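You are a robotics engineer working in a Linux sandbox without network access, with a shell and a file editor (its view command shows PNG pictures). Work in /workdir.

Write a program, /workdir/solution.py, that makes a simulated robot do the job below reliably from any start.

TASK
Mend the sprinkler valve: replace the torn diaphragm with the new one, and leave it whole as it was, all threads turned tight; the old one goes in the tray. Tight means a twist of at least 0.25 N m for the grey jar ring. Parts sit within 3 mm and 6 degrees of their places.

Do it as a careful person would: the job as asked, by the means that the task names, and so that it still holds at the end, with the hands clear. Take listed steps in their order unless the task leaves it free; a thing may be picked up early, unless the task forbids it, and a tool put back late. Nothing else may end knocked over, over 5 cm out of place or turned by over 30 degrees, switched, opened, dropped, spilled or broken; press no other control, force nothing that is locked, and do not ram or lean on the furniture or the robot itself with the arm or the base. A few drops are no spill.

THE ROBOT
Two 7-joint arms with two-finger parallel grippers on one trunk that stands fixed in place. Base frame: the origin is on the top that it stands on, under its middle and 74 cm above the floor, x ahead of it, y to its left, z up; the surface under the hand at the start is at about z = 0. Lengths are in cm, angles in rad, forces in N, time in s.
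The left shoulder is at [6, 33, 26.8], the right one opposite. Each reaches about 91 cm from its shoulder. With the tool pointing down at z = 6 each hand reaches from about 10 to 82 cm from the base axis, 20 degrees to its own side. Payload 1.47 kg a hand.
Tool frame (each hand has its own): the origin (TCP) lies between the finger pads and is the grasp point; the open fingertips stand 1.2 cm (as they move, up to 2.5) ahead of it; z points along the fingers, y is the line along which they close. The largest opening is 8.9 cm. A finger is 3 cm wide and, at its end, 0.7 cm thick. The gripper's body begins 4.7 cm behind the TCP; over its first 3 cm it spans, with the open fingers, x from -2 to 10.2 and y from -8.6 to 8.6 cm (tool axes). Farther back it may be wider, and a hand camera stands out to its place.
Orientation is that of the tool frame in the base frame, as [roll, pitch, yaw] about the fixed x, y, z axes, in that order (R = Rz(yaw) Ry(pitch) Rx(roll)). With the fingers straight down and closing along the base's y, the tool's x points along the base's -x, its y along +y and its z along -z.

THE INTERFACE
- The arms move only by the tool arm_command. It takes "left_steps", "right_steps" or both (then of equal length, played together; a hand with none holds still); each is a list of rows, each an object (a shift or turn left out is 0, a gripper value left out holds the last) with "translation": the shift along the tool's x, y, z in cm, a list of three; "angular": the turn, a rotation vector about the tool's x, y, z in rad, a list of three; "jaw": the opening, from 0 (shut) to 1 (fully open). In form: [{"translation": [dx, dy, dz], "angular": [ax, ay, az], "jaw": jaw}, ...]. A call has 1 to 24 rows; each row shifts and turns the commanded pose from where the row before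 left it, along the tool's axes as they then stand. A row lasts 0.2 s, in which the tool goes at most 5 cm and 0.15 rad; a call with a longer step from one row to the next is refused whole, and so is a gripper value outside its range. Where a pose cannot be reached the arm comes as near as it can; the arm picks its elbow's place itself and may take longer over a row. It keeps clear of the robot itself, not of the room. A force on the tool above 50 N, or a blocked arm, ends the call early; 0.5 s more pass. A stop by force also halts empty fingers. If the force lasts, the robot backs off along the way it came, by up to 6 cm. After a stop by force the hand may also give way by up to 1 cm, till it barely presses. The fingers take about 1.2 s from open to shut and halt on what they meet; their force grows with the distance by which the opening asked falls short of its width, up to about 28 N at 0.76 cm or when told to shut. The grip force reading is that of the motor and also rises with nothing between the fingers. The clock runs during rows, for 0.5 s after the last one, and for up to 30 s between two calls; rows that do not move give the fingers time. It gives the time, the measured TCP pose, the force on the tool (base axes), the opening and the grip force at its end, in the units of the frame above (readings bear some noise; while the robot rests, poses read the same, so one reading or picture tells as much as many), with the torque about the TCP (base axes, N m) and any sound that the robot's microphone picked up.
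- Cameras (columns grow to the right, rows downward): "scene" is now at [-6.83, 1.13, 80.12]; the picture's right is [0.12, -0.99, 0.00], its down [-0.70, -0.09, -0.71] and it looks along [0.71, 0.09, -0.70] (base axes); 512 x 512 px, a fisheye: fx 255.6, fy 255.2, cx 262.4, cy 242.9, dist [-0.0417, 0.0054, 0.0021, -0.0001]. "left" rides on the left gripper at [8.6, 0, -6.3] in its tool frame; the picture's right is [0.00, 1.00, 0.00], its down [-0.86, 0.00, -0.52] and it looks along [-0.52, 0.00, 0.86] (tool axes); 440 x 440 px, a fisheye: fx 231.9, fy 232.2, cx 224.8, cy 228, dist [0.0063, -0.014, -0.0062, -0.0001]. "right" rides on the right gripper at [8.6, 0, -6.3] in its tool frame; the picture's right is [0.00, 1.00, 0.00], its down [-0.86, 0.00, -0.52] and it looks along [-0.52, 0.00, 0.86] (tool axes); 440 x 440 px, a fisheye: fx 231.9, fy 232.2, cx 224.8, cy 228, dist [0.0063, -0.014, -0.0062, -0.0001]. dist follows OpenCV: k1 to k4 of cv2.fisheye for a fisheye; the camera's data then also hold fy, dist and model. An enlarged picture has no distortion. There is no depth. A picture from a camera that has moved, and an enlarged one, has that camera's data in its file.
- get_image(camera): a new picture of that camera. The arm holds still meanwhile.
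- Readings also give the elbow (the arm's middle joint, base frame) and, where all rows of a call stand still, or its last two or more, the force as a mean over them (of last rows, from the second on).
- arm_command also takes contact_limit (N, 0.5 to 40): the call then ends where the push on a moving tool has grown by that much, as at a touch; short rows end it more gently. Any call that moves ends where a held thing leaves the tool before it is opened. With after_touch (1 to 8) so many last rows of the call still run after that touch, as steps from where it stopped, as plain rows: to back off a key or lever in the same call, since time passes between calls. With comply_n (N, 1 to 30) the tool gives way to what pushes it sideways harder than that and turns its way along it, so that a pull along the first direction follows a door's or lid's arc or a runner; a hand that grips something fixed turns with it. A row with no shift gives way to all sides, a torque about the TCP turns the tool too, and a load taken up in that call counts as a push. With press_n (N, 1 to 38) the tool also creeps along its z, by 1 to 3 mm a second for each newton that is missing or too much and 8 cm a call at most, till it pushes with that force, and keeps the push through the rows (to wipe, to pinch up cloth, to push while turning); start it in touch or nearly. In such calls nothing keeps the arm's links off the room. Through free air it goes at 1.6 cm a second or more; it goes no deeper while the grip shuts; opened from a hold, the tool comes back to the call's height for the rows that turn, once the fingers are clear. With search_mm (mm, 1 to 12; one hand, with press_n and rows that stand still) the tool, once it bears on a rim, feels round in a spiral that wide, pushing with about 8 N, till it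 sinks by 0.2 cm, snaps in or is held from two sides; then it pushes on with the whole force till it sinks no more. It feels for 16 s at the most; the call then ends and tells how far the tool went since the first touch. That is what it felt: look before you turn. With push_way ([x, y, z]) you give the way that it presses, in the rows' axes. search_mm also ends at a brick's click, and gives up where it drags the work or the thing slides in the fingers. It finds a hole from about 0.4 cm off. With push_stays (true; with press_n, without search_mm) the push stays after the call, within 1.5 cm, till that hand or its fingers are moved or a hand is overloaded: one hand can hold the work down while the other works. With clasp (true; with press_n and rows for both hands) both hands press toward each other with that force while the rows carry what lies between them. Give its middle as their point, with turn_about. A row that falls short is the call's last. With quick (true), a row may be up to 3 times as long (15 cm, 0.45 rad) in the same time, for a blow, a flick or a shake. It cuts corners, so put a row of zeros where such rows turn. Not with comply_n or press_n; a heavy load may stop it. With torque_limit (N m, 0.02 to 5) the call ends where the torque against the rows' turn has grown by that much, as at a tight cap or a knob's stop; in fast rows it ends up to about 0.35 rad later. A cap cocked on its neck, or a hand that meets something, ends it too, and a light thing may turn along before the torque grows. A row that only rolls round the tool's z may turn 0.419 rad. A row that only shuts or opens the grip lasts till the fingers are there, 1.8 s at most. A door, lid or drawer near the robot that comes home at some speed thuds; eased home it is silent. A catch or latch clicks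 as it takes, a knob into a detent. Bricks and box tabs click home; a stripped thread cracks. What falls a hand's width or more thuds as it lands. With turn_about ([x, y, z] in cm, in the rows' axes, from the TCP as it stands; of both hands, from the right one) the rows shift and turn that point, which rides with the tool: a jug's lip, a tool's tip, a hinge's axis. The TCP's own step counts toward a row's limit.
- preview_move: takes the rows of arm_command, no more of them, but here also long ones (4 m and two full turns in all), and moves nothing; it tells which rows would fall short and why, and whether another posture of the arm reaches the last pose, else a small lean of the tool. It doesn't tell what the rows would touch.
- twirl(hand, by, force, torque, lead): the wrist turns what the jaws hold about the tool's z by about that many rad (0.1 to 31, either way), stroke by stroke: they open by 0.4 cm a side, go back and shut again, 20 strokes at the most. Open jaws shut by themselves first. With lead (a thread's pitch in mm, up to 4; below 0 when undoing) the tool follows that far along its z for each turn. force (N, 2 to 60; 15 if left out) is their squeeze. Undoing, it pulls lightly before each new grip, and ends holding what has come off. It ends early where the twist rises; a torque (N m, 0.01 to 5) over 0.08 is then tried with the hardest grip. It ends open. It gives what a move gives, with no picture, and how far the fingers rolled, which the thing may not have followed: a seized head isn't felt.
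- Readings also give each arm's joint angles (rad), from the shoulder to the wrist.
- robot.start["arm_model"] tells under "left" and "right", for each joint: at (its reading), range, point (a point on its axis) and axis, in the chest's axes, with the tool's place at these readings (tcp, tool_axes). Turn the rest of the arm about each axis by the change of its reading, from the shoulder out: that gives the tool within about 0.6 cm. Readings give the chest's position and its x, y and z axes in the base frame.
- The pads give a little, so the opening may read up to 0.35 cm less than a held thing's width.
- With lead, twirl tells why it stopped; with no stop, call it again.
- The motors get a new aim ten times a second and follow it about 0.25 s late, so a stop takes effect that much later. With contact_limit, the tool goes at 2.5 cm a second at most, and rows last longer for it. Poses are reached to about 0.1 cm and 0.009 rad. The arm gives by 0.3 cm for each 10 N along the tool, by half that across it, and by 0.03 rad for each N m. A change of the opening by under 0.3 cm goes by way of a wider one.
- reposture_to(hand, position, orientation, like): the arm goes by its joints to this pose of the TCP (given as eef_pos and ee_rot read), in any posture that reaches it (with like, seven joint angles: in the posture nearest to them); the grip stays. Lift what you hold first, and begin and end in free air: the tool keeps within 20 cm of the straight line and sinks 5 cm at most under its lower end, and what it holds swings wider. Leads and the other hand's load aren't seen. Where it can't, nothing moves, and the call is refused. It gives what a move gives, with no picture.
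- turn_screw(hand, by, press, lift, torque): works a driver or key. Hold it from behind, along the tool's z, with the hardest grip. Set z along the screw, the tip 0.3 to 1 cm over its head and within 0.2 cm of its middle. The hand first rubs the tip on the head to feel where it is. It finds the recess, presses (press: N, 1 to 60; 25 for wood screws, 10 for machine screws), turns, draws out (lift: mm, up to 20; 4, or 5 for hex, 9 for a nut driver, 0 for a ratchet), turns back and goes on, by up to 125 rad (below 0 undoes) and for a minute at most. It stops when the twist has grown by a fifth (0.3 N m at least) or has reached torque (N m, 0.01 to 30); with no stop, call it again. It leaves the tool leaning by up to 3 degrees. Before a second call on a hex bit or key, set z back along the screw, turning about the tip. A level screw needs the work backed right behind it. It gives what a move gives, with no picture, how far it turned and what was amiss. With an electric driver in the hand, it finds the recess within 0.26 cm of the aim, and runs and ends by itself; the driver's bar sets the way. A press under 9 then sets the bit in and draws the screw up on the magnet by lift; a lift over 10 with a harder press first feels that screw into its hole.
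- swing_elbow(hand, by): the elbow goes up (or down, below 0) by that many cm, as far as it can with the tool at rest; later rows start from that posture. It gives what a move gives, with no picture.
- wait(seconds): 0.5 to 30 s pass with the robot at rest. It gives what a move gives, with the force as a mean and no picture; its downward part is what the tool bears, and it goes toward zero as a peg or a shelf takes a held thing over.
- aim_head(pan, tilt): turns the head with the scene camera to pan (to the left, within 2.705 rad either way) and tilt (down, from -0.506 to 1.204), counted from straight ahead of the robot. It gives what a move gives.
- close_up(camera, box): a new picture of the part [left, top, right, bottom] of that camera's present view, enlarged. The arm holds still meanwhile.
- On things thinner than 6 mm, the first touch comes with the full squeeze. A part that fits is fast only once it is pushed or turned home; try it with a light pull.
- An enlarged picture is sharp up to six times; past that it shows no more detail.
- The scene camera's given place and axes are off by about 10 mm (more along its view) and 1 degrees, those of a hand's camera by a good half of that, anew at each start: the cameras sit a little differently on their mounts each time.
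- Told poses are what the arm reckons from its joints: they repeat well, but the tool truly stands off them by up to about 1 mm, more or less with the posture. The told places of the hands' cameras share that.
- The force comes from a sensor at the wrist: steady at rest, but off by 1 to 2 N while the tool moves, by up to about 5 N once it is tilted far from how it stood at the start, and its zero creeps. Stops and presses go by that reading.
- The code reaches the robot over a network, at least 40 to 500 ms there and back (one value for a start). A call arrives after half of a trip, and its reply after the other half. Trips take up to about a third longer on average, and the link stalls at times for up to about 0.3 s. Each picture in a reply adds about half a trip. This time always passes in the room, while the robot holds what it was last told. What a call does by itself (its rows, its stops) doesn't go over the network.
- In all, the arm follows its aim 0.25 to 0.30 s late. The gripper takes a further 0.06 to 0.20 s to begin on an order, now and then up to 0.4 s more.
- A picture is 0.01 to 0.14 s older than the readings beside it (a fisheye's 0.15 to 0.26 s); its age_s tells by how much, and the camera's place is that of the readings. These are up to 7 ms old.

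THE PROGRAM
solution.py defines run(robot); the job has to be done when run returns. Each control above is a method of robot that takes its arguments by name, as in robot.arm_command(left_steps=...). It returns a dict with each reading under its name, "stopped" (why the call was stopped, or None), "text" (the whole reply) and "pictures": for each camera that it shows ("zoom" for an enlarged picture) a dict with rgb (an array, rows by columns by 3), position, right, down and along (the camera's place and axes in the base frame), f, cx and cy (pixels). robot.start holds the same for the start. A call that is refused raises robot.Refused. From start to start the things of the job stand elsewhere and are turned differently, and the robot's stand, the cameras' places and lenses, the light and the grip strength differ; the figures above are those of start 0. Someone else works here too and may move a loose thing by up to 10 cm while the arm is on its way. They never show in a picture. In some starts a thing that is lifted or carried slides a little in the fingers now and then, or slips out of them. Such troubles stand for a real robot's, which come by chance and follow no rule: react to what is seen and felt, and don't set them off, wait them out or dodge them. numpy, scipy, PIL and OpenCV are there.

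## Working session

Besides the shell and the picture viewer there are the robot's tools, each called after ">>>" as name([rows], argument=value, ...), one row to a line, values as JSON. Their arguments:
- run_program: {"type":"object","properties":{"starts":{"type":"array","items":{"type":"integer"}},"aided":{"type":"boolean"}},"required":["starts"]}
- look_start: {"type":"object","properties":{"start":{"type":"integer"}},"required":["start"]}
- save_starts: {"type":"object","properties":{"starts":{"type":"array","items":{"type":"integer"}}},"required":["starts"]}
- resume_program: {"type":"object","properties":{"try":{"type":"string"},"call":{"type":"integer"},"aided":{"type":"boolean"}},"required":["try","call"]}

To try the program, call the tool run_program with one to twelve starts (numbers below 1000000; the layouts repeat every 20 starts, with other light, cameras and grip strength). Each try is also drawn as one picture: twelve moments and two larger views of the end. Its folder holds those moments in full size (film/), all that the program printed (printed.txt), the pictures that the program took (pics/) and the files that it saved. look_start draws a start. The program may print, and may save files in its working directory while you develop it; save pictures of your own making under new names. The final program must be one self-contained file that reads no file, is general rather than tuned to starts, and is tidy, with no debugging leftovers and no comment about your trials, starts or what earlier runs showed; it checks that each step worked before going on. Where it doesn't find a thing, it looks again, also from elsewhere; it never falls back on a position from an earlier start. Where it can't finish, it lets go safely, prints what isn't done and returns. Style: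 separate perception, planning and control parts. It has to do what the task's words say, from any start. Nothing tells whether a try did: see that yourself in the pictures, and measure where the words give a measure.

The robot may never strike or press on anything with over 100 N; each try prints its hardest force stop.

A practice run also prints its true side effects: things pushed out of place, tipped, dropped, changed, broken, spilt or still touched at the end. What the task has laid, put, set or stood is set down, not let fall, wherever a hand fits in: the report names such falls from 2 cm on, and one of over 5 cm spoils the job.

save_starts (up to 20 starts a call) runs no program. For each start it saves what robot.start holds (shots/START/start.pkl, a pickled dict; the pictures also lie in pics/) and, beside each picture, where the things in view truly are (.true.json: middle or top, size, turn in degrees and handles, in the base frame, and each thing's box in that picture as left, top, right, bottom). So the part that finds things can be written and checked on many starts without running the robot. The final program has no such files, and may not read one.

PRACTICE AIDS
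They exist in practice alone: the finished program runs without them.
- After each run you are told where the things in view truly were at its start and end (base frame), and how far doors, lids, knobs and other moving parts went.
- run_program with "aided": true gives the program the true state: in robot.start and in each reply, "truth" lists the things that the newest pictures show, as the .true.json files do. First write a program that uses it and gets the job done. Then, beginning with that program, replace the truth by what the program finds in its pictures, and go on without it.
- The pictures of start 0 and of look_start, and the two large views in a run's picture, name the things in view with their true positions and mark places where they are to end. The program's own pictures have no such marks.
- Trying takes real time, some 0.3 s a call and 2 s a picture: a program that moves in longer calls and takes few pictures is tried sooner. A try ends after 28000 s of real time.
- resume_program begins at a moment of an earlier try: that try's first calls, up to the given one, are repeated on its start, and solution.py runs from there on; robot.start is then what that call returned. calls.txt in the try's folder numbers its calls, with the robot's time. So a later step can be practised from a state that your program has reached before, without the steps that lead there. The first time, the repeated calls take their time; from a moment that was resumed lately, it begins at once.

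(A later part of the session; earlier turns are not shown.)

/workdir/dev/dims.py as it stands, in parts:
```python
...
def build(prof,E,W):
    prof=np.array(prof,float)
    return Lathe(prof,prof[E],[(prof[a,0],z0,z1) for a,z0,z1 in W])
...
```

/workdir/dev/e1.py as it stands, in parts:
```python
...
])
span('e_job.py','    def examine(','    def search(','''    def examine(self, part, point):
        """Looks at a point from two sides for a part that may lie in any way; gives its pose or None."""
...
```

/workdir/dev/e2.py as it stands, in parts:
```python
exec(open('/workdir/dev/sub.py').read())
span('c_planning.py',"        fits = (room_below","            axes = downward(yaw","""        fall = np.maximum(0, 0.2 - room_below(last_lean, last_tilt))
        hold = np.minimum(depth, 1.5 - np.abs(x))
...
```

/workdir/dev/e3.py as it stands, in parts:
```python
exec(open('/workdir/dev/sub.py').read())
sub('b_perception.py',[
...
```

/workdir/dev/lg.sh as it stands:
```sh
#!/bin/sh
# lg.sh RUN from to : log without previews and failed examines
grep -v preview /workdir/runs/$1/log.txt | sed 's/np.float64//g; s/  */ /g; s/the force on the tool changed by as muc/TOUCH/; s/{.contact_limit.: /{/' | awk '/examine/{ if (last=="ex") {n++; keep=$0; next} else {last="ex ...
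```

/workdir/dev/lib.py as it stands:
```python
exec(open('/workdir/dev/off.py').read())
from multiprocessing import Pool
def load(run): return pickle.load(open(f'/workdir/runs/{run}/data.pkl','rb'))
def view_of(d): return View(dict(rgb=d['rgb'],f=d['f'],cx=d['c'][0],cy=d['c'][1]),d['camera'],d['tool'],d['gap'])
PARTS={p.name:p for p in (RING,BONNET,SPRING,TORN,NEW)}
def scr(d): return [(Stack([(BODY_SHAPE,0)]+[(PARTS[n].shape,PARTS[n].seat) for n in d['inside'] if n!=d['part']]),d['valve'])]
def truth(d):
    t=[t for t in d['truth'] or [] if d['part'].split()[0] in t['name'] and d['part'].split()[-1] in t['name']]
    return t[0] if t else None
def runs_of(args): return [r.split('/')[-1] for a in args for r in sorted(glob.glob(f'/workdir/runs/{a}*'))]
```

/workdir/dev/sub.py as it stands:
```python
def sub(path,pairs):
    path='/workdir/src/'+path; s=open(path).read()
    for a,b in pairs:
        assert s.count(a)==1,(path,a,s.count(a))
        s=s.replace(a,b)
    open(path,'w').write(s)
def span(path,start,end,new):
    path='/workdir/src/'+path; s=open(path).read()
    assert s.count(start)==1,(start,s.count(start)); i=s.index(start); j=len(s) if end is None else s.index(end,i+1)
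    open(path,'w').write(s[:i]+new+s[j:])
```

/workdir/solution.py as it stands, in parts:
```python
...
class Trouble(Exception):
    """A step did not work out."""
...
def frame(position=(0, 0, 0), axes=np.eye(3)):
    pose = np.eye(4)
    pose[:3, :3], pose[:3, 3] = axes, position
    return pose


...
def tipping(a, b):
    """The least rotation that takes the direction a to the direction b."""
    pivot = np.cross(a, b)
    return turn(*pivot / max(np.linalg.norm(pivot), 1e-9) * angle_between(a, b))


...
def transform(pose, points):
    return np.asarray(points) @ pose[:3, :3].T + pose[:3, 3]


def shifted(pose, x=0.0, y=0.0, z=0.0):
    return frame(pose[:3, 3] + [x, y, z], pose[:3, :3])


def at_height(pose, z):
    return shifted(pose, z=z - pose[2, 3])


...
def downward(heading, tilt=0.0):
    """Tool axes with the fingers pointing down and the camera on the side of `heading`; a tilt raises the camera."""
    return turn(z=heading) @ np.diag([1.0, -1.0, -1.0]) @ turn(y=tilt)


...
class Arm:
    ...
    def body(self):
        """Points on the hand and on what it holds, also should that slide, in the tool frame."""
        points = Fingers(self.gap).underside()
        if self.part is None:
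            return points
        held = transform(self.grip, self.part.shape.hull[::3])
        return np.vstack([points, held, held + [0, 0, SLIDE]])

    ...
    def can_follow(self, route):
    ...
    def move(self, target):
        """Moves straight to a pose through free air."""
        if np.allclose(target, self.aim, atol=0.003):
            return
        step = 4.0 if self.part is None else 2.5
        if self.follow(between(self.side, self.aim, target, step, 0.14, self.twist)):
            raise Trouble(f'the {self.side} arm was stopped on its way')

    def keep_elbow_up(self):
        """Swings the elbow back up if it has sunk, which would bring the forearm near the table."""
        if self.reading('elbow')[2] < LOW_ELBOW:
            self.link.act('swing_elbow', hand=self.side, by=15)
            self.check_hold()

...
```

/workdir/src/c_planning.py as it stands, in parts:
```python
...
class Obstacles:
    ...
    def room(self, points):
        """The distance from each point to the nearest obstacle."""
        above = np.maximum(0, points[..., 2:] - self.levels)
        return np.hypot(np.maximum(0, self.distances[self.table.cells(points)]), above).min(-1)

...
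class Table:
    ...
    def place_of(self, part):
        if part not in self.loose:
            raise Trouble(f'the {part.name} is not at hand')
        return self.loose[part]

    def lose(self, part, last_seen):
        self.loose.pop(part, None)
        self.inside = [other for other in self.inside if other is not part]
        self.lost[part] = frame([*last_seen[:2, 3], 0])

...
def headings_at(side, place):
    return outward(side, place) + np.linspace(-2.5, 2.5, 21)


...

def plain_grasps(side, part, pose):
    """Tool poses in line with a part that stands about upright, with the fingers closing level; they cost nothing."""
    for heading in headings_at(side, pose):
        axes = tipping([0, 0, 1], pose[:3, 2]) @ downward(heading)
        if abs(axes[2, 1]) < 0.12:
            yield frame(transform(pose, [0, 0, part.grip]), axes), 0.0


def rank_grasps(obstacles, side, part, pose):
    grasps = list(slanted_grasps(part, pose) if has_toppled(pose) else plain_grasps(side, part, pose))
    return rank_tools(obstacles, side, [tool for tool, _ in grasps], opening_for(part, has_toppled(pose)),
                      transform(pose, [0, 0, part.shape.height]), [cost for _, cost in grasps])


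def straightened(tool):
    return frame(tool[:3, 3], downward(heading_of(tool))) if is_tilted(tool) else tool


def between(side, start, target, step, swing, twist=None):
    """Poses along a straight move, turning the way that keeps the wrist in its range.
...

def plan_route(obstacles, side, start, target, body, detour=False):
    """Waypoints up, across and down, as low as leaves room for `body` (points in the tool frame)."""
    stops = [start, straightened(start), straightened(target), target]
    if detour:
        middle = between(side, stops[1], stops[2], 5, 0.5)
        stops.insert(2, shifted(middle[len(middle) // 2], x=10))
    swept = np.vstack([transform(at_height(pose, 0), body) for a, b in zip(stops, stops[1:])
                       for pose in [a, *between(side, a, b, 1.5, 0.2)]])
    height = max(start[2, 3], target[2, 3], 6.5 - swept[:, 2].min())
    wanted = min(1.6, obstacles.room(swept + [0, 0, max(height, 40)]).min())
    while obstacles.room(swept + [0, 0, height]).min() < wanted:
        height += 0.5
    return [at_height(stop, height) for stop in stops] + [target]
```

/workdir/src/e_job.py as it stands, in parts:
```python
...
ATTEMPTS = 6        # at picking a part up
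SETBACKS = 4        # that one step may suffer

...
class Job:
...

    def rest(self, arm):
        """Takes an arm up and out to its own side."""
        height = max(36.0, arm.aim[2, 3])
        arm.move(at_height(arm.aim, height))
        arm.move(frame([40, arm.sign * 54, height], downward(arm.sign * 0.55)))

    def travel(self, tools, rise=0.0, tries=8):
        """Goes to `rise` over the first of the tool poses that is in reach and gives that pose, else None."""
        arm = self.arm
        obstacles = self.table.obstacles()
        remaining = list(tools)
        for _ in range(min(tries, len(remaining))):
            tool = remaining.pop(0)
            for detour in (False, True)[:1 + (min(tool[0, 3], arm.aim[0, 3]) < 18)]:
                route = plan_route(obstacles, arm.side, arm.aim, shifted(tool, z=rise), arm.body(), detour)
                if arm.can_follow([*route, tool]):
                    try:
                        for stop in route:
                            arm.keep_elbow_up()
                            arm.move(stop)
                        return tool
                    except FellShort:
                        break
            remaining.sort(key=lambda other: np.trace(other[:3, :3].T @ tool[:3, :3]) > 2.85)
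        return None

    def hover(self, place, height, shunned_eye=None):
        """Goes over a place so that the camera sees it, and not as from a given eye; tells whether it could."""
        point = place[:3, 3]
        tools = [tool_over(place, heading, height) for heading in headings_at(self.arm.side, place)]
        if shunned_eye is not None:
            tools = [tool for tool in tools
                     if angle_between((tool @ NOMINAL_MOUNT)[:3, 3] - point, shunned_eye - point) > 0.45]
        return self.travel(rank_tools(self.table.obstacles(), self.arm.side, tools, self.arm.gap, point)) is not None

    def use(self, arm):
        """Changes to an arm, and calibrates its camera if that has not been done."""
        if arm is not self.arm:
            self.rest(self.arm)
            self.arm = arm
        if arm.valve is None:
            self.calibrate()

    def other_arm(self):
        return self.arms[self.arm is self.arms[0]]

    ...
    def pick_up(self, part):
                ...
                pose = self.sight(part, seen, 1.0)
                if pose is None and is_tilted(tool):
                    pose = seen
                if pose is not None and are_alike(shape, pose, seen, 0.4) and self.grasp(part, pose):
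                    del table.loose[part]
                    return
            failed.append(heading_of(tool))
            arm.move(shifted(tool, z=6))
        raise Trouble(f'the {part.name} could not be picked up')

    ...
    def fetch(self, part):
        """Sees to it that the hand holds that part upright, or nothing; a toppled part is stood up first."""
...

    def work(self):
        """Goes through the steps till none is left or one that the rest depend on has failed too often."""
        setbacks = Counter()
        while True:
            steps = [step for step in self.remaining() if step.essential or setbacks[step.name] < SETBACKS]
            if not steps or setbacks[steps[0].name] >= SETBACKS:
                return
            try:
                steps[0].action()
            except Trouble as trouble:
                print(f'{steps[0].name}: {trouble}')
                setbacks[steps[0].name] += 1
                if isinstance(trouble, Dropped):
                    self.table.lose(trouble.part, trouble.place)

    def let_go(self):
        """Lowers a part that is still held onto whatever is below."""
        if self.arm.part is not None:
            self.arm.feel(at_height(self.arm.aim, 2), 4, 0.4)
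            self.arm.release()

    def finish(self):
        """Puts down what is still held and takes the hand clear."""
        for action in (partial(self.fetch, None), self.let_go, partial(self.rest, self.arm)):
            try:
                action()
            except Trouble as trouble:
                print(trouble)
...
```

>>> run_program(starts=[1,5,7,15,16,17,10,11], aided=true)

```text
start 1: the program ran to its end; ended at 436 s after 252 calls; force stops 0; side effects: none; picture: runs/029_start1/film.png
truly, at the start (base frame, cm): new diaphragm middle [12.1, -5.1, 1.6], turned -21.0 degrees; green valve bonnet middle [32.5, 11.0, 11.1], turned -90.0 degrees; grey jar ring middle [32.5, 11.0, 8.7], turned -90.0 degrees; scrap tray top [34.1, -15.8, 0.4], turned 171.0 degrees; valve leaflet middle [51.7, 12.8, 13.3], turned -93.0 degrees; tray middle [34.1, -15.8, 1.2], turned 171.0 degrees; orange grommet middle [38.0, -25.0, 1.9], turned -90.0 degrees; saddle washer middle [32.5, -25.0, 1.7], turned -90.0 degrees; washer board middle [32.5, -25.0, 0.8], turned -90.0 degrees; saddle washer middle [27.0, -25.0, 1.7], turned -90.0 degrees; saddle bolt middle [38.5, -32.5, 1.5], turned -90.0 degrees; lower saddle half middle [27.5, -34.5, 1.0], turned -90.0 degrees
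truly, at the end (base frame, cm): new diaphragm middle [32.4, 11.0, 8.7], turned 30.0 degrees; valve spring middle [21.9, 20.1, 1.1], turned -90.0 degrees; green valve bonnet middle [21.4, 0.4, 2.9], turned -84.0 degrees; grey jar ring middle [20.6, 11.0, 1.0], turned -55.0 degrees; torn diaphragm middle [33.9, -15.7, 2.0], turned -73.0 degrees; scrap tray top [34.1, -15.8, 0.4], turned 171.0 degrees; drilled pipe middle [42.6, -54.0, 2.5], turned -90.0 degrees; saddle leaflet middle [60.9, -54.0, 13.3], turned -90.0 degrees; pipe rest middle [42.5, -54.0, 1.1], turned -90.0 degrees; saddle bolt middle [38.5, -38.0, 1.5], turned -90.0 degrees; saddle bolt middle [38.5, -32.5, 1.5], turned -90.0 degrees; saddle outlet middle [27.5, -73.0, 2.2], turned -90.0 degrees; lower saddle half middle [27.5, -34.5, 1.0], turned -90.0 degrees; orange grommet middle [38.0, -25.0, 1.9], turned -90.0 degrees
put in the spring: the spring could not be picked up
put in the spring: the spring could not be picked up
put in the spring: the spring could not be picked up
put in the spring: the spring could not be picked up
Not done: put in the spring; put in the bonnet; put in the jar ring; tighten the ring; check the tray

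start 5: the program ran to its end; ended at 620 s after 454 calls; force stops 0; side effects: none; picture: runs/029_start5/film.png
truly, at the start (base frame, cm): new diaphragm middle [39.7, 10.6, 1.6], turned 137.0 degrees; green valve bonnet middle [32.5, 21.0, 11.1], turned -90.0 degrees; grey jar ring middle [32.5, 21.0, 8.7], turned -90.0 degrees; scrap tray top [19.6, -2.8, 0.4], turned 130.0 degrees; valve leaflet middle [55.8, 17.5, 13.3], turned -96.0 degrees; orange grommet middle [38.0, -15.0, 1.9], turned -90.0 degrees; saddle washer middle [32.5, -15.0, 1.7], turned -90.0 degrees; washer board middle [32.5, -15.0, 0.8], turned -90.0 degrees; saddle bolt middle [38.5, -22.5, 1.5], turned -90.0 degrees; saddle washer middle [27.0, -15.0, 1.7], turned -90.0 degrees; tray middle [19.6, -2.8, 1.2], turned 130.0 degrees
truly, at the end (base frame, cm): new diaphragm middle [32.5, 21.0, 8.7], turned 147.0 degrees; green valve bonnet middle [32.5, 21.1, 11.1], turned -84.0 degrees; grey jar ring middle [32.5, 21.0, 8.7], turned -87.0 degrees; torn diaphragm middle [19.4, -3.2, 2.0], turned -99.0 degrees; scrap tray top [19.6, -2.8, 0.4], turned 130.0 degrees; drilled pipe middle [42.6, -44.0, 2.5], turned -90.0 degrees; saddle leaflet middle [60.9, -44.0, 13.3], turned -90.0 degrees; pipe rest middle [42.5, -44.0, 1.1], turned -90.0 degrees; saddle outlet middle [27.5, -63.0, 2.2], turned -90.0 degrees; saddle bolt middle [38.5, -28.0, 1.5], turned -90.0 degrees
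put the torn diaphragm in the tray: the torn diaphragm slipped out of the fingers
put in the bonnet: the bonnet slipped out of the fingers
The valve is mended and the torn diaphragm is in the tray.

start 7: the program ran to its end; ended at 399 s after 901 calls; force stops 0; side effects: none; picture: runs/029_start7/film.png
truly, at the start (base frame, cm): new diaphragm middle [24.7, 15.7, 1.6], turned 148.0 degrees; green valve bonnet middle [32.5, 21.0, 11.1], turned -90.0 degrees; grey jar ring middle [32.5, 21.0, 8.7], turned -90.0 degrees; scrap tray top [35.9, -2.9, 0.4], turned 161.0 degrees; tray middle [35.9, -2.9, 1.2], turned 161.0 degrees; orange grommet middle [38.0, -15.0, 1.9], turned -90.0 degrees; saddle washer middle [32.5, -15.0, 1.7], turned -90.0 degrees; washer board middle [32.5, -15.0, 0.8], turned -90.0 degrees; valve leaflet middle [57.3, 25.7, 13.3], turned -95.0 degrees; saddle washer middle [27.0, -15.0, 1.7], turned -90.0 degrees; saddle bolt middle [38.5, -22.5, 1.5], turned -90.0 degrees; lower saddle half middle [27.5, -24.5, 1.0], turned -90.0 degrees; saddle bolt middle [38.5, -28.0, 1.5], turned -90.0 degrees
truly, at the end (base frame, cm): new diaphragm middle [16.2, 15.8, 1.6], turned 137.0 degrees; valve spring middle [41.6, 18.1, 1.1], turned -103.0 degrees; green valve bonnet middle [21.6, 6.0, 2.9], turned -84.0 degrees; grey jar ring middle [20.6, 24.4, 1.0], turned -168.0 degrees; torn diaphragm middle [36.0, -2.9, 2.0], turned -80.0 degrees; scrap tray top [35.9, -2.9, 0.4], turned 161.0 degrees; tray middle [35.9, -2.9, 1.2], turned 161.0 degrees; saddle washer middle [27.0, -15.0, 1.7], turned -90.0 degrees; saddle washer middle [32.5, -15.0, 1.7], turned -90.0 degrees; washer board middle [32.5, -15.0, 0.8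], turned -90.0 degrees; orange grommet middle [38.0, -15.0, 1.9], turned -90.0 degrees; lower saddle half middle [27.5, -24.5, 1.0], turned -90.0 degrees; valve leaflet middle [57.3, 25.7, 13.3], turned -95.0 degrees; saddle bolt middle [38.5, -22.5, 1.5], turned -90.0 degrees
take out the torn diaphragm: the spring slipped out of the fingers
put in the new diaphragm: the new diaphragm slipped out of the fingers
put in the new diaphragm: the new diaphragm was not found
find the new diaphragm: the new diaphragm was not found
find the new diaphragm: the new diaphragm was not found
find the new diaphragm: the new diaphragm was not found
find the new diaphragm: the new diaphragm was not found
the right arm fell short
Not done: find the new diaphragm; put in the new diaphragm; put in the spring; put in the bonnet; put in the jar ring; tighten the ring; check the tray

start 15: the program ran to its end; ended at 603 s after 354 calls; force stops 0; side effects: none; picture: runs/029_start15/film.png
truly, at the start (base frame, cm): new diaphragm middle [12.7, -0.7, 1.6], turned 118.0 degrees; green valve bonnet middle [27.5, 11.0, 11.1], turned -90.0 degrees; grey jar ring middle [27.5, 11.0, 8.7], turned -90.0 degrees; scrap tray top [27.3, -7.6, 0.4], turned -164.0 degrees; valve leaflet middle [46.4, 17.6, 13.3], turned -87.0 degrees; tray middle [27.3, -7.6, 1.2], turned -164.0 degrees; orange grommet middle [33.0, -25.0, 1.9], turned -90.0 degrees
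truly, at the end (base frame, cm): new diaphragm middle [27.5, 11.0, 8.7], turned 161.0 degrees; valve spring middle [20.4, -7.7, 1.1], turned -53.0 degrees; green valve bonnet middle [27.6, 31.7, 2.9], turned -82.0 degrees; grey jar ring middle [15.7, 13.2, 1.0], turned 119.0 degrees; torn diaphragm middle [27.2, -7.4, 2.0], turned -44.0 degrees; scrap tray top [27.3, -7.6, 0.4], turned -164.0 degrees; saddle leaflet middle [55.9, -54.0, 13.3], turned -90.0 degrees; drilled pipe middle [37.6, -54.0, 2.5], turned -90.0 degrees; pipe rest middle [37.5, -54.0, 1.1], turned -90.0 degrees; saddle bolt middle [33.5, -38.0, 1.5], turned -90.0 degrees; saddle bolt middle [33.5, -32.5, 1.5], turned -90.0 degrees; lower saddle half middle [22.5, -34.5, 1.0], turned -90.0 degrees; saddle outlet middle [22.5, -73.0, 2.2], turned -90.0 degrees
take out the bonnet: the bonnet slipped out of the fingers
take out the torn diaphragm: the spring slipped out of the fingers
take out the torn diaphragm: the torn diaphragm caught on the valve
put in the spring: the spring could not be picked up
put in the spring: the spring could not be picked up
put in the spring: the spring could not be picked up
put in the spring: the spring could not be picked up
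Not done: put in the spring; put in the bonnet; put in the jar ring; tighten the ring; check the tray

start 16: the program ran to its end; ended at 417 s after 294 calls; force stops 0; side effects: none; picture: runs/029_start16/film.png
truly, at the start (base frame, cm): new diaphragm middle [6.9, -12.4, 1.6], turned 36.0 degrees; green valve bonnet middle [22.5, 6.0, 11.1], turned -90.0 degrees; grey jar ring middle [22.5, 6.0, 8.7], turned -90.0 degrees; scrap tray top [27.5, -15.4, 0.4], turned -117.0 degrees; tray middle [27.5, -15.4, 1.2], turned -117.0 degrees; orange grommet middle [28.0, -30.0, 1.9], turned -90.0 degrees; valve leaflet middle [50.3, 0.2, 13.3], turned -95.0 degrees; saddle washer middle [22.5, -30.0, 1.7], turned -90.0 degrees; washer board middle [22.5, -30.0, 0.8], turned -90.0 degrees; saddle bolt middle [28.5, -37.5, 1.5], turned -90.0 degrees; saddle washer middle [17.0, -30.0, 1.7], turned -90.0 degrees; saddle bolt middle [28.5, -43.0, 1.5], turned -90.0 degrees; lower saddle half middle [17.5, -39.5, 1.0], turned -90.0 degrees
truly, at the end (base frame, cm): new diaphragm middle [22.5, 6.0, 8.7], turned 45.0 degrees; valve spring middle [28.1, 16.6, 0.8], turned 2.0 degrees; green valve bonnet middle [33.4, 1.6, 2.9], turned -105.0 degrees; grey jar ring middle [38.2, 10.2, 1.0], turned 11.0 degrees; torn diaphragm middle [27.7, -15.5, 2.0], turned -169.0 degrees; scrap tray top [27.5, -15.4, 0.4], turned -117.0 degrees; saddle leaflet middle [50.9, -59.0, 13.3], turned -90.0 degrees; drilled pipe middle [32.6, -59.0, 2.5], turned -90.0 degrees; pipe rest middle [32.5, -59.0, 1.1], turned -90.0 degrees; saddle bolt middle [28.5, -43.0, 1.5], turned -90.0 degrees; saddle bolt middle [28.5, -37.5, 1.5], turned -90.0 degrees; orange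 grommet middle [28.0, -30.0, 1.9], turned -90.0 degrees; lower saddle half middle [17.5, -39.5, 1.0], turned -90.0 degrees
take out the bonnet: the jar ring slipped out of the fingers
take out the torn diaphragm: the spring slipped out of the fingers
put in the spring: the spring could not be picked up
put in the spring: the spring could not be picked up
put in the spring: the spring could not be picked up
put in the spring: the spring could not be picked up
Not done: put in the spring; put in the bonnet; put in the jar ring; tighten the ring; check the tray

start 17: the program ran to its end; ended at 591 s after 426 calls; force stops 0; side effects: none; picture: runs/029_start17/film.png
truly, at the start (base frame, cm): new diaphragm middle [21.4, -8.7, 1.6], turned -7.0 degrees; green valve bonnet middle [32.5, 6.0, 11.1], turned -90.0 degrees; grey jar ring middle [32.5, 6.0, 8.7], turned -90.0 degrees; scrap tray top [38.0, -17.5, 0.4], turned -90.0 degrees; valve leaflet middle [52.3, 11.6, 13.3], turned -90.0 degrees; tray middle [38.0, -17.5, 1.2], turned -90.0 degrees; orange grommet middle [38.0, -30.0, 1.9], turned -90.0 degrees; saddle washer middle [32.5, -30.0, 1.7], turned -90.0 degrees; saddle washer middle [27.0, -30.0, 1.7], turned -90.0 degrees; washer board middle [32.5, -30.0, 0.8], turned -90.0 degrees; saddle bolt middle [38.5, -37.5, 1.5], turned -90.0 degrees; lower saddle half middle [27.5, -39.5, 1.0], turned -90.0 degrees; saddle bolt middle [38.5, -43.0, 1.5], turned -90.0 degrees
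truly, at the end (base frame, cm): new diaphragm middle [32.5, 6.1, 8.7], turned -9.0 degrees; green valve bonnet middle [32.5, 6.1, 11.1], turned -46.0 degrees; grey jar ring middle [32.5, 6.0, 8.7], turned -148.0 degrees; torn diaphragm middle [37.8, -17.4, 2.0], turned -148.0 degrees; scrap tray top [38.0, -17.5, 0.4], turned -90.0 degrees; drilled pipe middle [42.6, -59.0, 2.5], turned -90.0 degrees; saddle leaflet middle [60.9, -59.0, 13.3], turned -90.0 degrees; pipe rest middle [42.5, -59.0, 1.1], turned -90.0 degrees; saddle bolt middle [38.5, -43.0, 1.5], turned -90.0 degrees; saddle bolt middle [38.5, -37.5, 1.5], turned -90.0 degrees; lower saddle half middle [27.5, -39.5, 1.0], turned -90.0 degrees; orange grommet middle [38.0, -30.0, 1.9], turned -90.0 degrees; saddle washer middle [32.5, -30.0, 1.7], turned -90.0 degrees; washer board middle [32.5, -30.0, 0.8], turned -90.0 degrees; saddle washer middle [27.0, -30.0, 1.7], turned -90.0 degrees; saddle outlet middle [27.5, -78.0, 2.2], turned -90.0 degrees
take out the torn diaphragm: the spring slipped out of the fingers
The valve is mended and the torn diaphragm is in the tray.

start 10: the program ran to its end; ended at 701 s after 459 calls; force stops 0; side effects: none; picture: runs/029_start10/film.png
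truly, at the start (base frame, cm): new diaphragm middle [9.2, -12.5, 1.6], turned 19.0 degrees; green valve bonnet middle [27.5, 11.0, 11.1], turned -90.0 degrees; grey jar ring middle [27.5, 11.0, 8.7], turned -90.0 degrees; scrap tray top [33.0, -12.5, 0.4], turned -90.0 degrees; valve leaflet middle [48.6, 17.5, 13.3], turned -80.0 degrees; tray middle [33.0, -12.5, 1.2], turned -90.0 degrees; orange grommet middle [33.0, -25.0, 1.9], turned -90.0 degrees; saddle washer middle [27.5, -25.0, 1.7], turned -90.0 degrees; washer board middle [27.5, -25.0, 0.8], turned -90.0 degrees; saddle washer middle [22.0, -25.0, 1.7], turned -90.0 degrees; saddle bolt middle [33.5, -32.5, 1.5], turned -90.0 degrees
truly, at the end (base frame, cm): new diaphragm middle [27.5, 11.1, 8.7], turned 15.0 degrees; green valve bonnet middle [27.5, 11.0, 11.1], turned -90.0 degrees; grey jar ring middle [27.5, 11.0, 8.7], turned 95.0 degrees; torn diaphragm middle [33.0, -12.6, 2.0], turned -145.0 degrees; scrap tray top [33.0, -12.5, 0.4], turned -90.0 degrees; saddle leaflet middle [55.9, -54.0, 13.3], turned -90.0 degrees; drilled pipe middle [37.6, -54.0, 2.5], turned -90.0 degrees; pipe rest middle [37.5, -54.0, 1.1], turned -90.0 degrees; saddle bolt middle [33.5, -38.0, 1.5], turned -90.0 degrees; saddle bolt middle [33.5, -32.5, 1.5], turned -90.0 degrees; saddle outlet middle [22.5, -73.0, 2.2], turned -90.0 degrees; lower saddle half middle [22.5, -34.5, 1.0], turned -90.0 degrees
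take out the jar ring: the jar ring slipped out of the fingers
The valve is mended and the torn diaphragm is in the tray.

start 11: the program ran to its end; ended at 627 s after 473 calls; force stops 0; side effects: none; picture: runs/029_start11/film.png
truly, at the start (base frame, cm): new diaphragm middle [10.0, 1.4, 1.6], turned 136.0 degrees; green valve bonnet middle [22.5, 6.0, 11.1], turned -90.0 degrees; grey jar ring middle [22.5, 6.0, 8.7], turned -90.0 degrees; scrap tray top [17.6, -17.8, 0.4], turned 20.0 degrees; valve leaflet middle [49.9, -2.3, 13.3], turned -90.0 degrees; orange grommet middle [28.0, -30.0, 1.9], turned -90.0 degrees; tray middle [17.6, -17.8, 1.2], turned 20.0 degrees; saddle washer middle [22.5, -30.0, 1.7], turned -90.0 degrees; washer board middle [22.5, -30.0, 0.8], turned -90.0 degrees
truly, at the end (base frame, cm): new diaphragm middle [22.5, 6.0, 8.7], turned -154.0 degrees; green valve bonnet middle [22.5, 6.0, 11.1], turned -104.0 degrees; grey jar ring middle [22.5, 6.0, 8.7], turned -122.0 degrees; torn diaphragm middle [17.6, -17.8, 2.0], turned -47.0 degrees; scrap tray top [17.6, -17.8, 0.4], turned 20.0 degrees; saddle leaflet middle [50.9, -59.0, 13.3], turned -90.0 degrees; drilled pipe middle [32.6, -59.0, 2.5], turned -90.0 degrees; pipe rest middle [32.5, -59.0, 1.1], turned -90.0 degrees; saddle bolt middle [28.5, -43.0, 1.5], turned -90.0 degrees; saddle bolt middle [28.5, -37.5, 1.5], turned -90.0 degrees; orange grommet middle [28.0, -30.0, 1.9], turned -90.0 degrees; lower saddle half middle [17.5, -39.5, 1.0], turned -90.0 degrees
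put in the jar ring: the jar ring slipped out of the fingers
The valve is mended and the torn diaphragm is in the tray.
```

```bash
cd /workdir; for k in 1 15 16; do echo == $k; grep -B3 -A8 "pick_up spring" runs/029_start$k/log.txt | head -24 | sed 's/  */ /g' | cut -c1-170; done
```

```text
== 1
#209 t364.4 release
 tilt 1.0 twist -0.37 elbow [21.68, -27.2, 51.39]
 #213 sight new diaphragm OK 0.81 [32.51 11.03 7.18] d [-0.02 0.04 0.08] lean 0 TRUE [32.4, 11.0, 8.7] foot 7.1 tilt 0
#213 t368.7 pick_up spring
NOTE belief moved [-1.96 -9.06]
#216 t377.2 calibrate
 left [32.41 11.14 0. ] [ 0.1 0.01 -0.35] offset [-0.07 0.14 0.07]
 !! pick_up Trouble the spring could not be picked up
#244 t422.7 pick_up spring
 !! pick_up Trouble the spring could not be picked up
#248 t430.7 pick_up spring
 !! pick_up Trouble the spring could not be picked up
#250 t433.1 pick_up spring
 !! pick_up Trouble the spring could not be picked up
== 15
#311 t531.4 release
 tilt 0.0 twist -0.09 elbow [13.5, -24.11, 54.2]
 #315 sight new diaphragm OK 0.87 [27.43 11. 7.08] d [-0.05 0.06 -0.02] lean 1 TRUE [27.5, 11.0, 8.7] foot 7.1 tilt 0
#315 t536.2 pick_up spring
#318 t544.8 calibrate
 left [27.6 11.08 -0. ] [-0.51 -1. 0.07] offset [0.05 0.13 0.05]
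 !! pick_up Trouble the spring could not be picked up
#346 t588.9 pick_up spring
 !! pick_up Trouble the spring could not be picked up
#350 t597.4 pick_up spring
 !! pick_up Trouble the spring could not be picked up
#352 t600.5 pick_up spring
 !! pick_up Trouble the spring could not be picked up
== 16
#229 t323.0 release
 tilt 0.0 twist 0.02 elbow [8.29, -27.8, 56.0]
 #233 sight new diaphragm OK 0.79 [22.54 5.99 7.16] d [0. 0.06 0.06] lean 0 TRUE [22.5, 6.0, 8.7] foot 7.1 tilt 0
#233 t326.8 pick_up spring
#236 t334.2 calibrate
 left [22.49 6.12 -0. ] [ 0.16 -0.27 -0.17] offset [0.02 0.11 0.05]
 !! pick_up Trouble the spring could not be picked up
#264 t371.4 pick_up spring
 !! pick_up Trouble the spring could not be picked up
#268 t379.2 pick_up spring
 !! pick_up Trouble the spring could not be picked up
#270 t381.8 pick_up spring
NOTE belief moved [4.5 3.44]
 #277 sight spring NO 0.31 [31.43 20.53 1.34] d [-1.26 1.62 0.5 ] lean 87 yaw 92 TRUE [28.1, 16.6, 0.8] foot -0.2 tilt 90
#277 t390.1 search spring
 #284 wide [32.69 18.92] 3
 #285 examine [27.69 16.92 0. ] [0.43 0.41 0.8 ] [27.9 16.84 0.49] lean 90 yaw 93 TRUE [28.1, 16.6, 0.8] foot -0.2 tilt 90
 #290 examine [27.9 16.84 0. ] [0.41 0.52 0.81] [28.09 16.84 0.72] lean 92 yaw -88 TRUE [28.1, 16.6, 0.8] foot -0.2 tilt 90
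 fused 0.41 [27.75 17.55 -0.34] lean 24 yaw 24
 fused 0.67 [28.09 16.8 0.8 ] lean 91 yaw 92
```

```bash
cd /workdir; grep -n "NOTE\|!!\|new diaphragm" runs/029_start7/log.txt | grep -v "examine" | sed 's/  */ /g' | cut -c1-170 | head -30; grep -c preview runs/029_start7/log.txt; grep preview runs/029_start7/log.txt | sed -n '1,3p;60,63p' | cut -c1-200
```

```text
14:NOTE inject drop of jar ring at [20.35 24.7 2.6 ] tilt 0
35:NOTE inject drop of spring at [41.6 18.1 8.05] tilt 0
37: !! set_down Dropped the spring slipped out of the fingers
63:#186 t264.0 pick_up new diaphragm
64: #192 sight new diaphragm OK 0.71 [24.65 15.71 0. ] d [0.1 0.22 0. ] lean 0 TRUE [24.7, 15.7, 1.6] foot 0.0 tilt 0
65: #196 sight new diaphragm NO 0.24 [25.11 16.33 0. ] d [ 0.46 0.62 -0. ] lean 0 TRUE [16.2, 15.9, 1.6] foot 0.0 tilt 0
66: #203 sight new diaphragm NO 0.29 [24.05 17.91 0. ] d [-0.6 2.2 -0. ] lean 0 TRUE [16.2, 15.9, 1.6] foot 0.0 tilt 0
67:#203 t288.4 search new diaphragm
81: #224 sight new diaphragm OK 0.77 [16.14 15.86 0. ] d [-0.02 0.03 0. ] lean 0 TRUE [16.2, 15.9, 1.6] foot 0.0 tilt 0
82: #228 sight new diaphragm OK 0.7 [16.14 15.82 0. ] d [-0. -0.04 -0. ] lean 0 TRUE [16.2, 15.9, 1.6] foot 0.0 tilt 0
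83:#228 t318.8 grasp new diaphragm [16.14 15.82 0. ]
84: #231 sight new diaphragm OK 0.6 [16.07 15.72 0. ] d [-0.07 -0.1 0. ] lean 0 TRUE [16.1, 15.9, 1.7] foot 0.0 tilt 1
87:NOTE inject drop of new diaphragm at [16.02 15.83 6.61] tilt 0
89: !! insert Dropped the new diaphragm slipped out of the fingers
90:#235 t326.0 search new diaphragm
102:#249 t340.1 pick_up new diaphragm
103:NOTE belief moved [-4.64 -5.78]
104: #255 sight new diaphragm NO 0.27 [ 9.79 11.33 0. ] d [-1.79 1.29 0. ] lean 0 TRUE [16.2, 15.8, 1.6] foot 0.0 tilt 0
105:#255 t348.4 search new diaphragm
234: !! search Trouble the new diaphragm was not found
235: !! pick_up Trouble the new diaphragm was not found
236:#384 t349.4 search new diaphragm
365: !! search Trouble the new diaphragm was not found
366:#513 t359.0 search new diaphragm
495: !! search Trouble the new diaphragm was not found
496:#642 t368.9 search new diaphragm
625: !! search Trouble the new diaphragm was not found
626:#771 t378.4 search new diaphragm
755: !! search Trouble the new diaphragm was not found
643
  #212 preview right hand would fall short: row 3, 4, 5, 6 (row 3: the arm would meet the other arm; short by 0.8 cm and 0.157 rad; another postu
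  #213 preview right hand would fall short: row 5, 6, 7 (row 5: the arm would meet the other arm; short by 5.9 cm and 0.209 rad; another posture 
  #243 preview right hand would fall short: row 2, 3, 4, 5 (row 2: the arm would meet the other arm; short by 0.2 cm and 0.314 rad; another postu
  #313 preview right hand would fall short: row 1, 2 (row 1: the arm would meet the other arm; short by 1.8 cm and 0.0 rad; another posture of th
  #314 preview right hand would fall short: row 1, 2 (row 1: the arm would meet the other arm; short by 1.8 cm and 0.0 rad; another posture of th
  #315 preview right hand would fall short: row 1, 2, 3 (row 1: the arm would meet the other arm; short by 1.8 cm and 0.0 rad; another posture of
  #316 preview right hand would fall short: row 1, 2 (row 1: the arm would meet the other arm; short by 1.8 cm and 0.0 rad; another posture of th
```

```bash
cd /workdir; cat > dev/e4.py <<'E'
exec(open('/workdir/dev/sub.py').read())
span('c_planning.py','def plan_route(',None,'''def plan_route(obstacles, side, stops, body, height):
    """Waypoints up, across by way of some stops and down, at `height` or as much higher as leaves room for `body`."""
    swept = np.vstack([transform(at_height(pose, 0), body) for a, b in zip(stops, stops[1:])
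                       for pose in [a, *between(side, a, b, 1.5, 0.2)]])
    height = max(height, 6.5 - swept[:, 2].min())
    wanted = min(1.6, obstacles.room(swept + [0, 0, max(height, 40)]).min())
    while obstacles.room(swept + [0, 0, height]).min() < wanted:
        height += 0.5
    return [at_height(stop, height) for stop in stops] + stops[-1:]


def plan_routes(obstacles, side, start, target, body):
    """Routes for `body` (points in the tool frame): a straight one, and near the robot lower and wider ones too."""
    leaving, arriving = [start, straightened(start)], [straightened(target), target]
    low, high = sorted([start[2, 3], target[2, 3]])
    yield plan_route(obstacles, side, leaving + arriving, body, high)
    if min(start[0, 3], target[0, 3]) < 18:
        across = between(side, leaving[1], arriving[0], 5, 0.5)
        detour = [shifted(across[len(across) // 2], x=10)]
        for by_way_of, height in ((detour, high), ([], low), (detour, low)):
            yield plan_route(obstacles, side, leaving + by_way_of + arriving, body, height)


''')
span('c_planning.py','def plain_grasps(','def rank_grasps','''def plain_grasps(side, part, pose):
    """Tool poses in line with a part that stands about upright, with their costs; the fingers close level."""
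    for heading in headings_at(side, pose):
        axes = tipping([0, 0, 1], pose[:3, 2]) @ downward(heading)
        for aside in (0, -0.6, 0.6, -1.1, 1.1) if abs(axes[2, 1]) < 0.12 else ():
            yield frame(transform(pose, [0, 0, part.grip]), axes) @ frame([aside, 0, 0]), 2.5 * abs(aside)


''')
span('e_job.py','    def rest(self, arm):','    def hover(','''    def rest(self, arm):
        """Takes an arm up and out to its own side."""
        aside = frame([40, arm.sign * 54, max(36.0, arm.aim[2, 3])], downward(arm.sign * 0.55))
        if not self.surveyed or self.travel([aside]) is None:
            arm.move(at_height(arm.aim, aside[2, 3]))
            arm.move(aside)

    def travel(self, tools, rise=0.0, tries=8):
        """Goes to `rise` over the first of the tool poses that is in reach and gives that pose, else None."""
        arm = self.arm
        obstacles = self.table.obstacles()
        remaining = list(tools)
        for _ in range(min(tries, len(remaining))):
            tool = remaining.pop(0)
            for route in plan_routes(obstacles, arm.side, arm.aim, shifted(tool, z=rise), arm.body()):
                if arm.can_follow([*route, tool]):
                    try:
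                        for stop in route:
                            arm.keep_elbow_up()
                            arm.move(stop)
                        return tool
                    except FellShort:
                        break
            remaining.sort(key=lambda other: np.trace(other[:3, :3].T @ tool[:3, :3]) > 2.85)
        return None

''')
span('e_job.py','    def work(self):','    def let_go(self):','''    def work(self):
        """Goes through the steps till none is left or one that the rest depend on has failed too often.

        The other arm takes over at every second setback of a step.
        """
        setbacks, stuck = Counter(), False
        while True:
            steps = [step for step in self.remaining() if step.essential or setbacks[step.name] < SETBACKS]
            if not steps or setbacks[steps[0].name] >= SETBACKS:
                return
            step = steps[0]
            try:
                if stuck:
                    stuck = False
                    self.fetch(None)
                    self.use(self.other_arm())
                else:
                    step.action()
            except Trouble as trouble:
                print(f'{step.name}: {trouble}')
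                setbacks[step.name] += 1
                if isinstance(trouble, Dropped):
                    self.table.lose(trouble.part, trouble.place)
                else:
                    stuck = self.surveyed and setbacks[step.name] % 2 == 0

''')
sub('e_job.py',[("SETBACKS = 4 ","SETBACKS = 6 "),
("""        raise Trouble(f'the {part.name} could not be picked up')""","""        table.lose(part, table.place_of(part))
        raise Trouble(f'the {part.name} could not be picked up')"""),
])
E
python dev/e4.py; dev/build.sh "p=0.06,drops=3,tilt=0.0,valve=0.5,seed=7,mover=0.2"
```

```text
1861 solution.py
```

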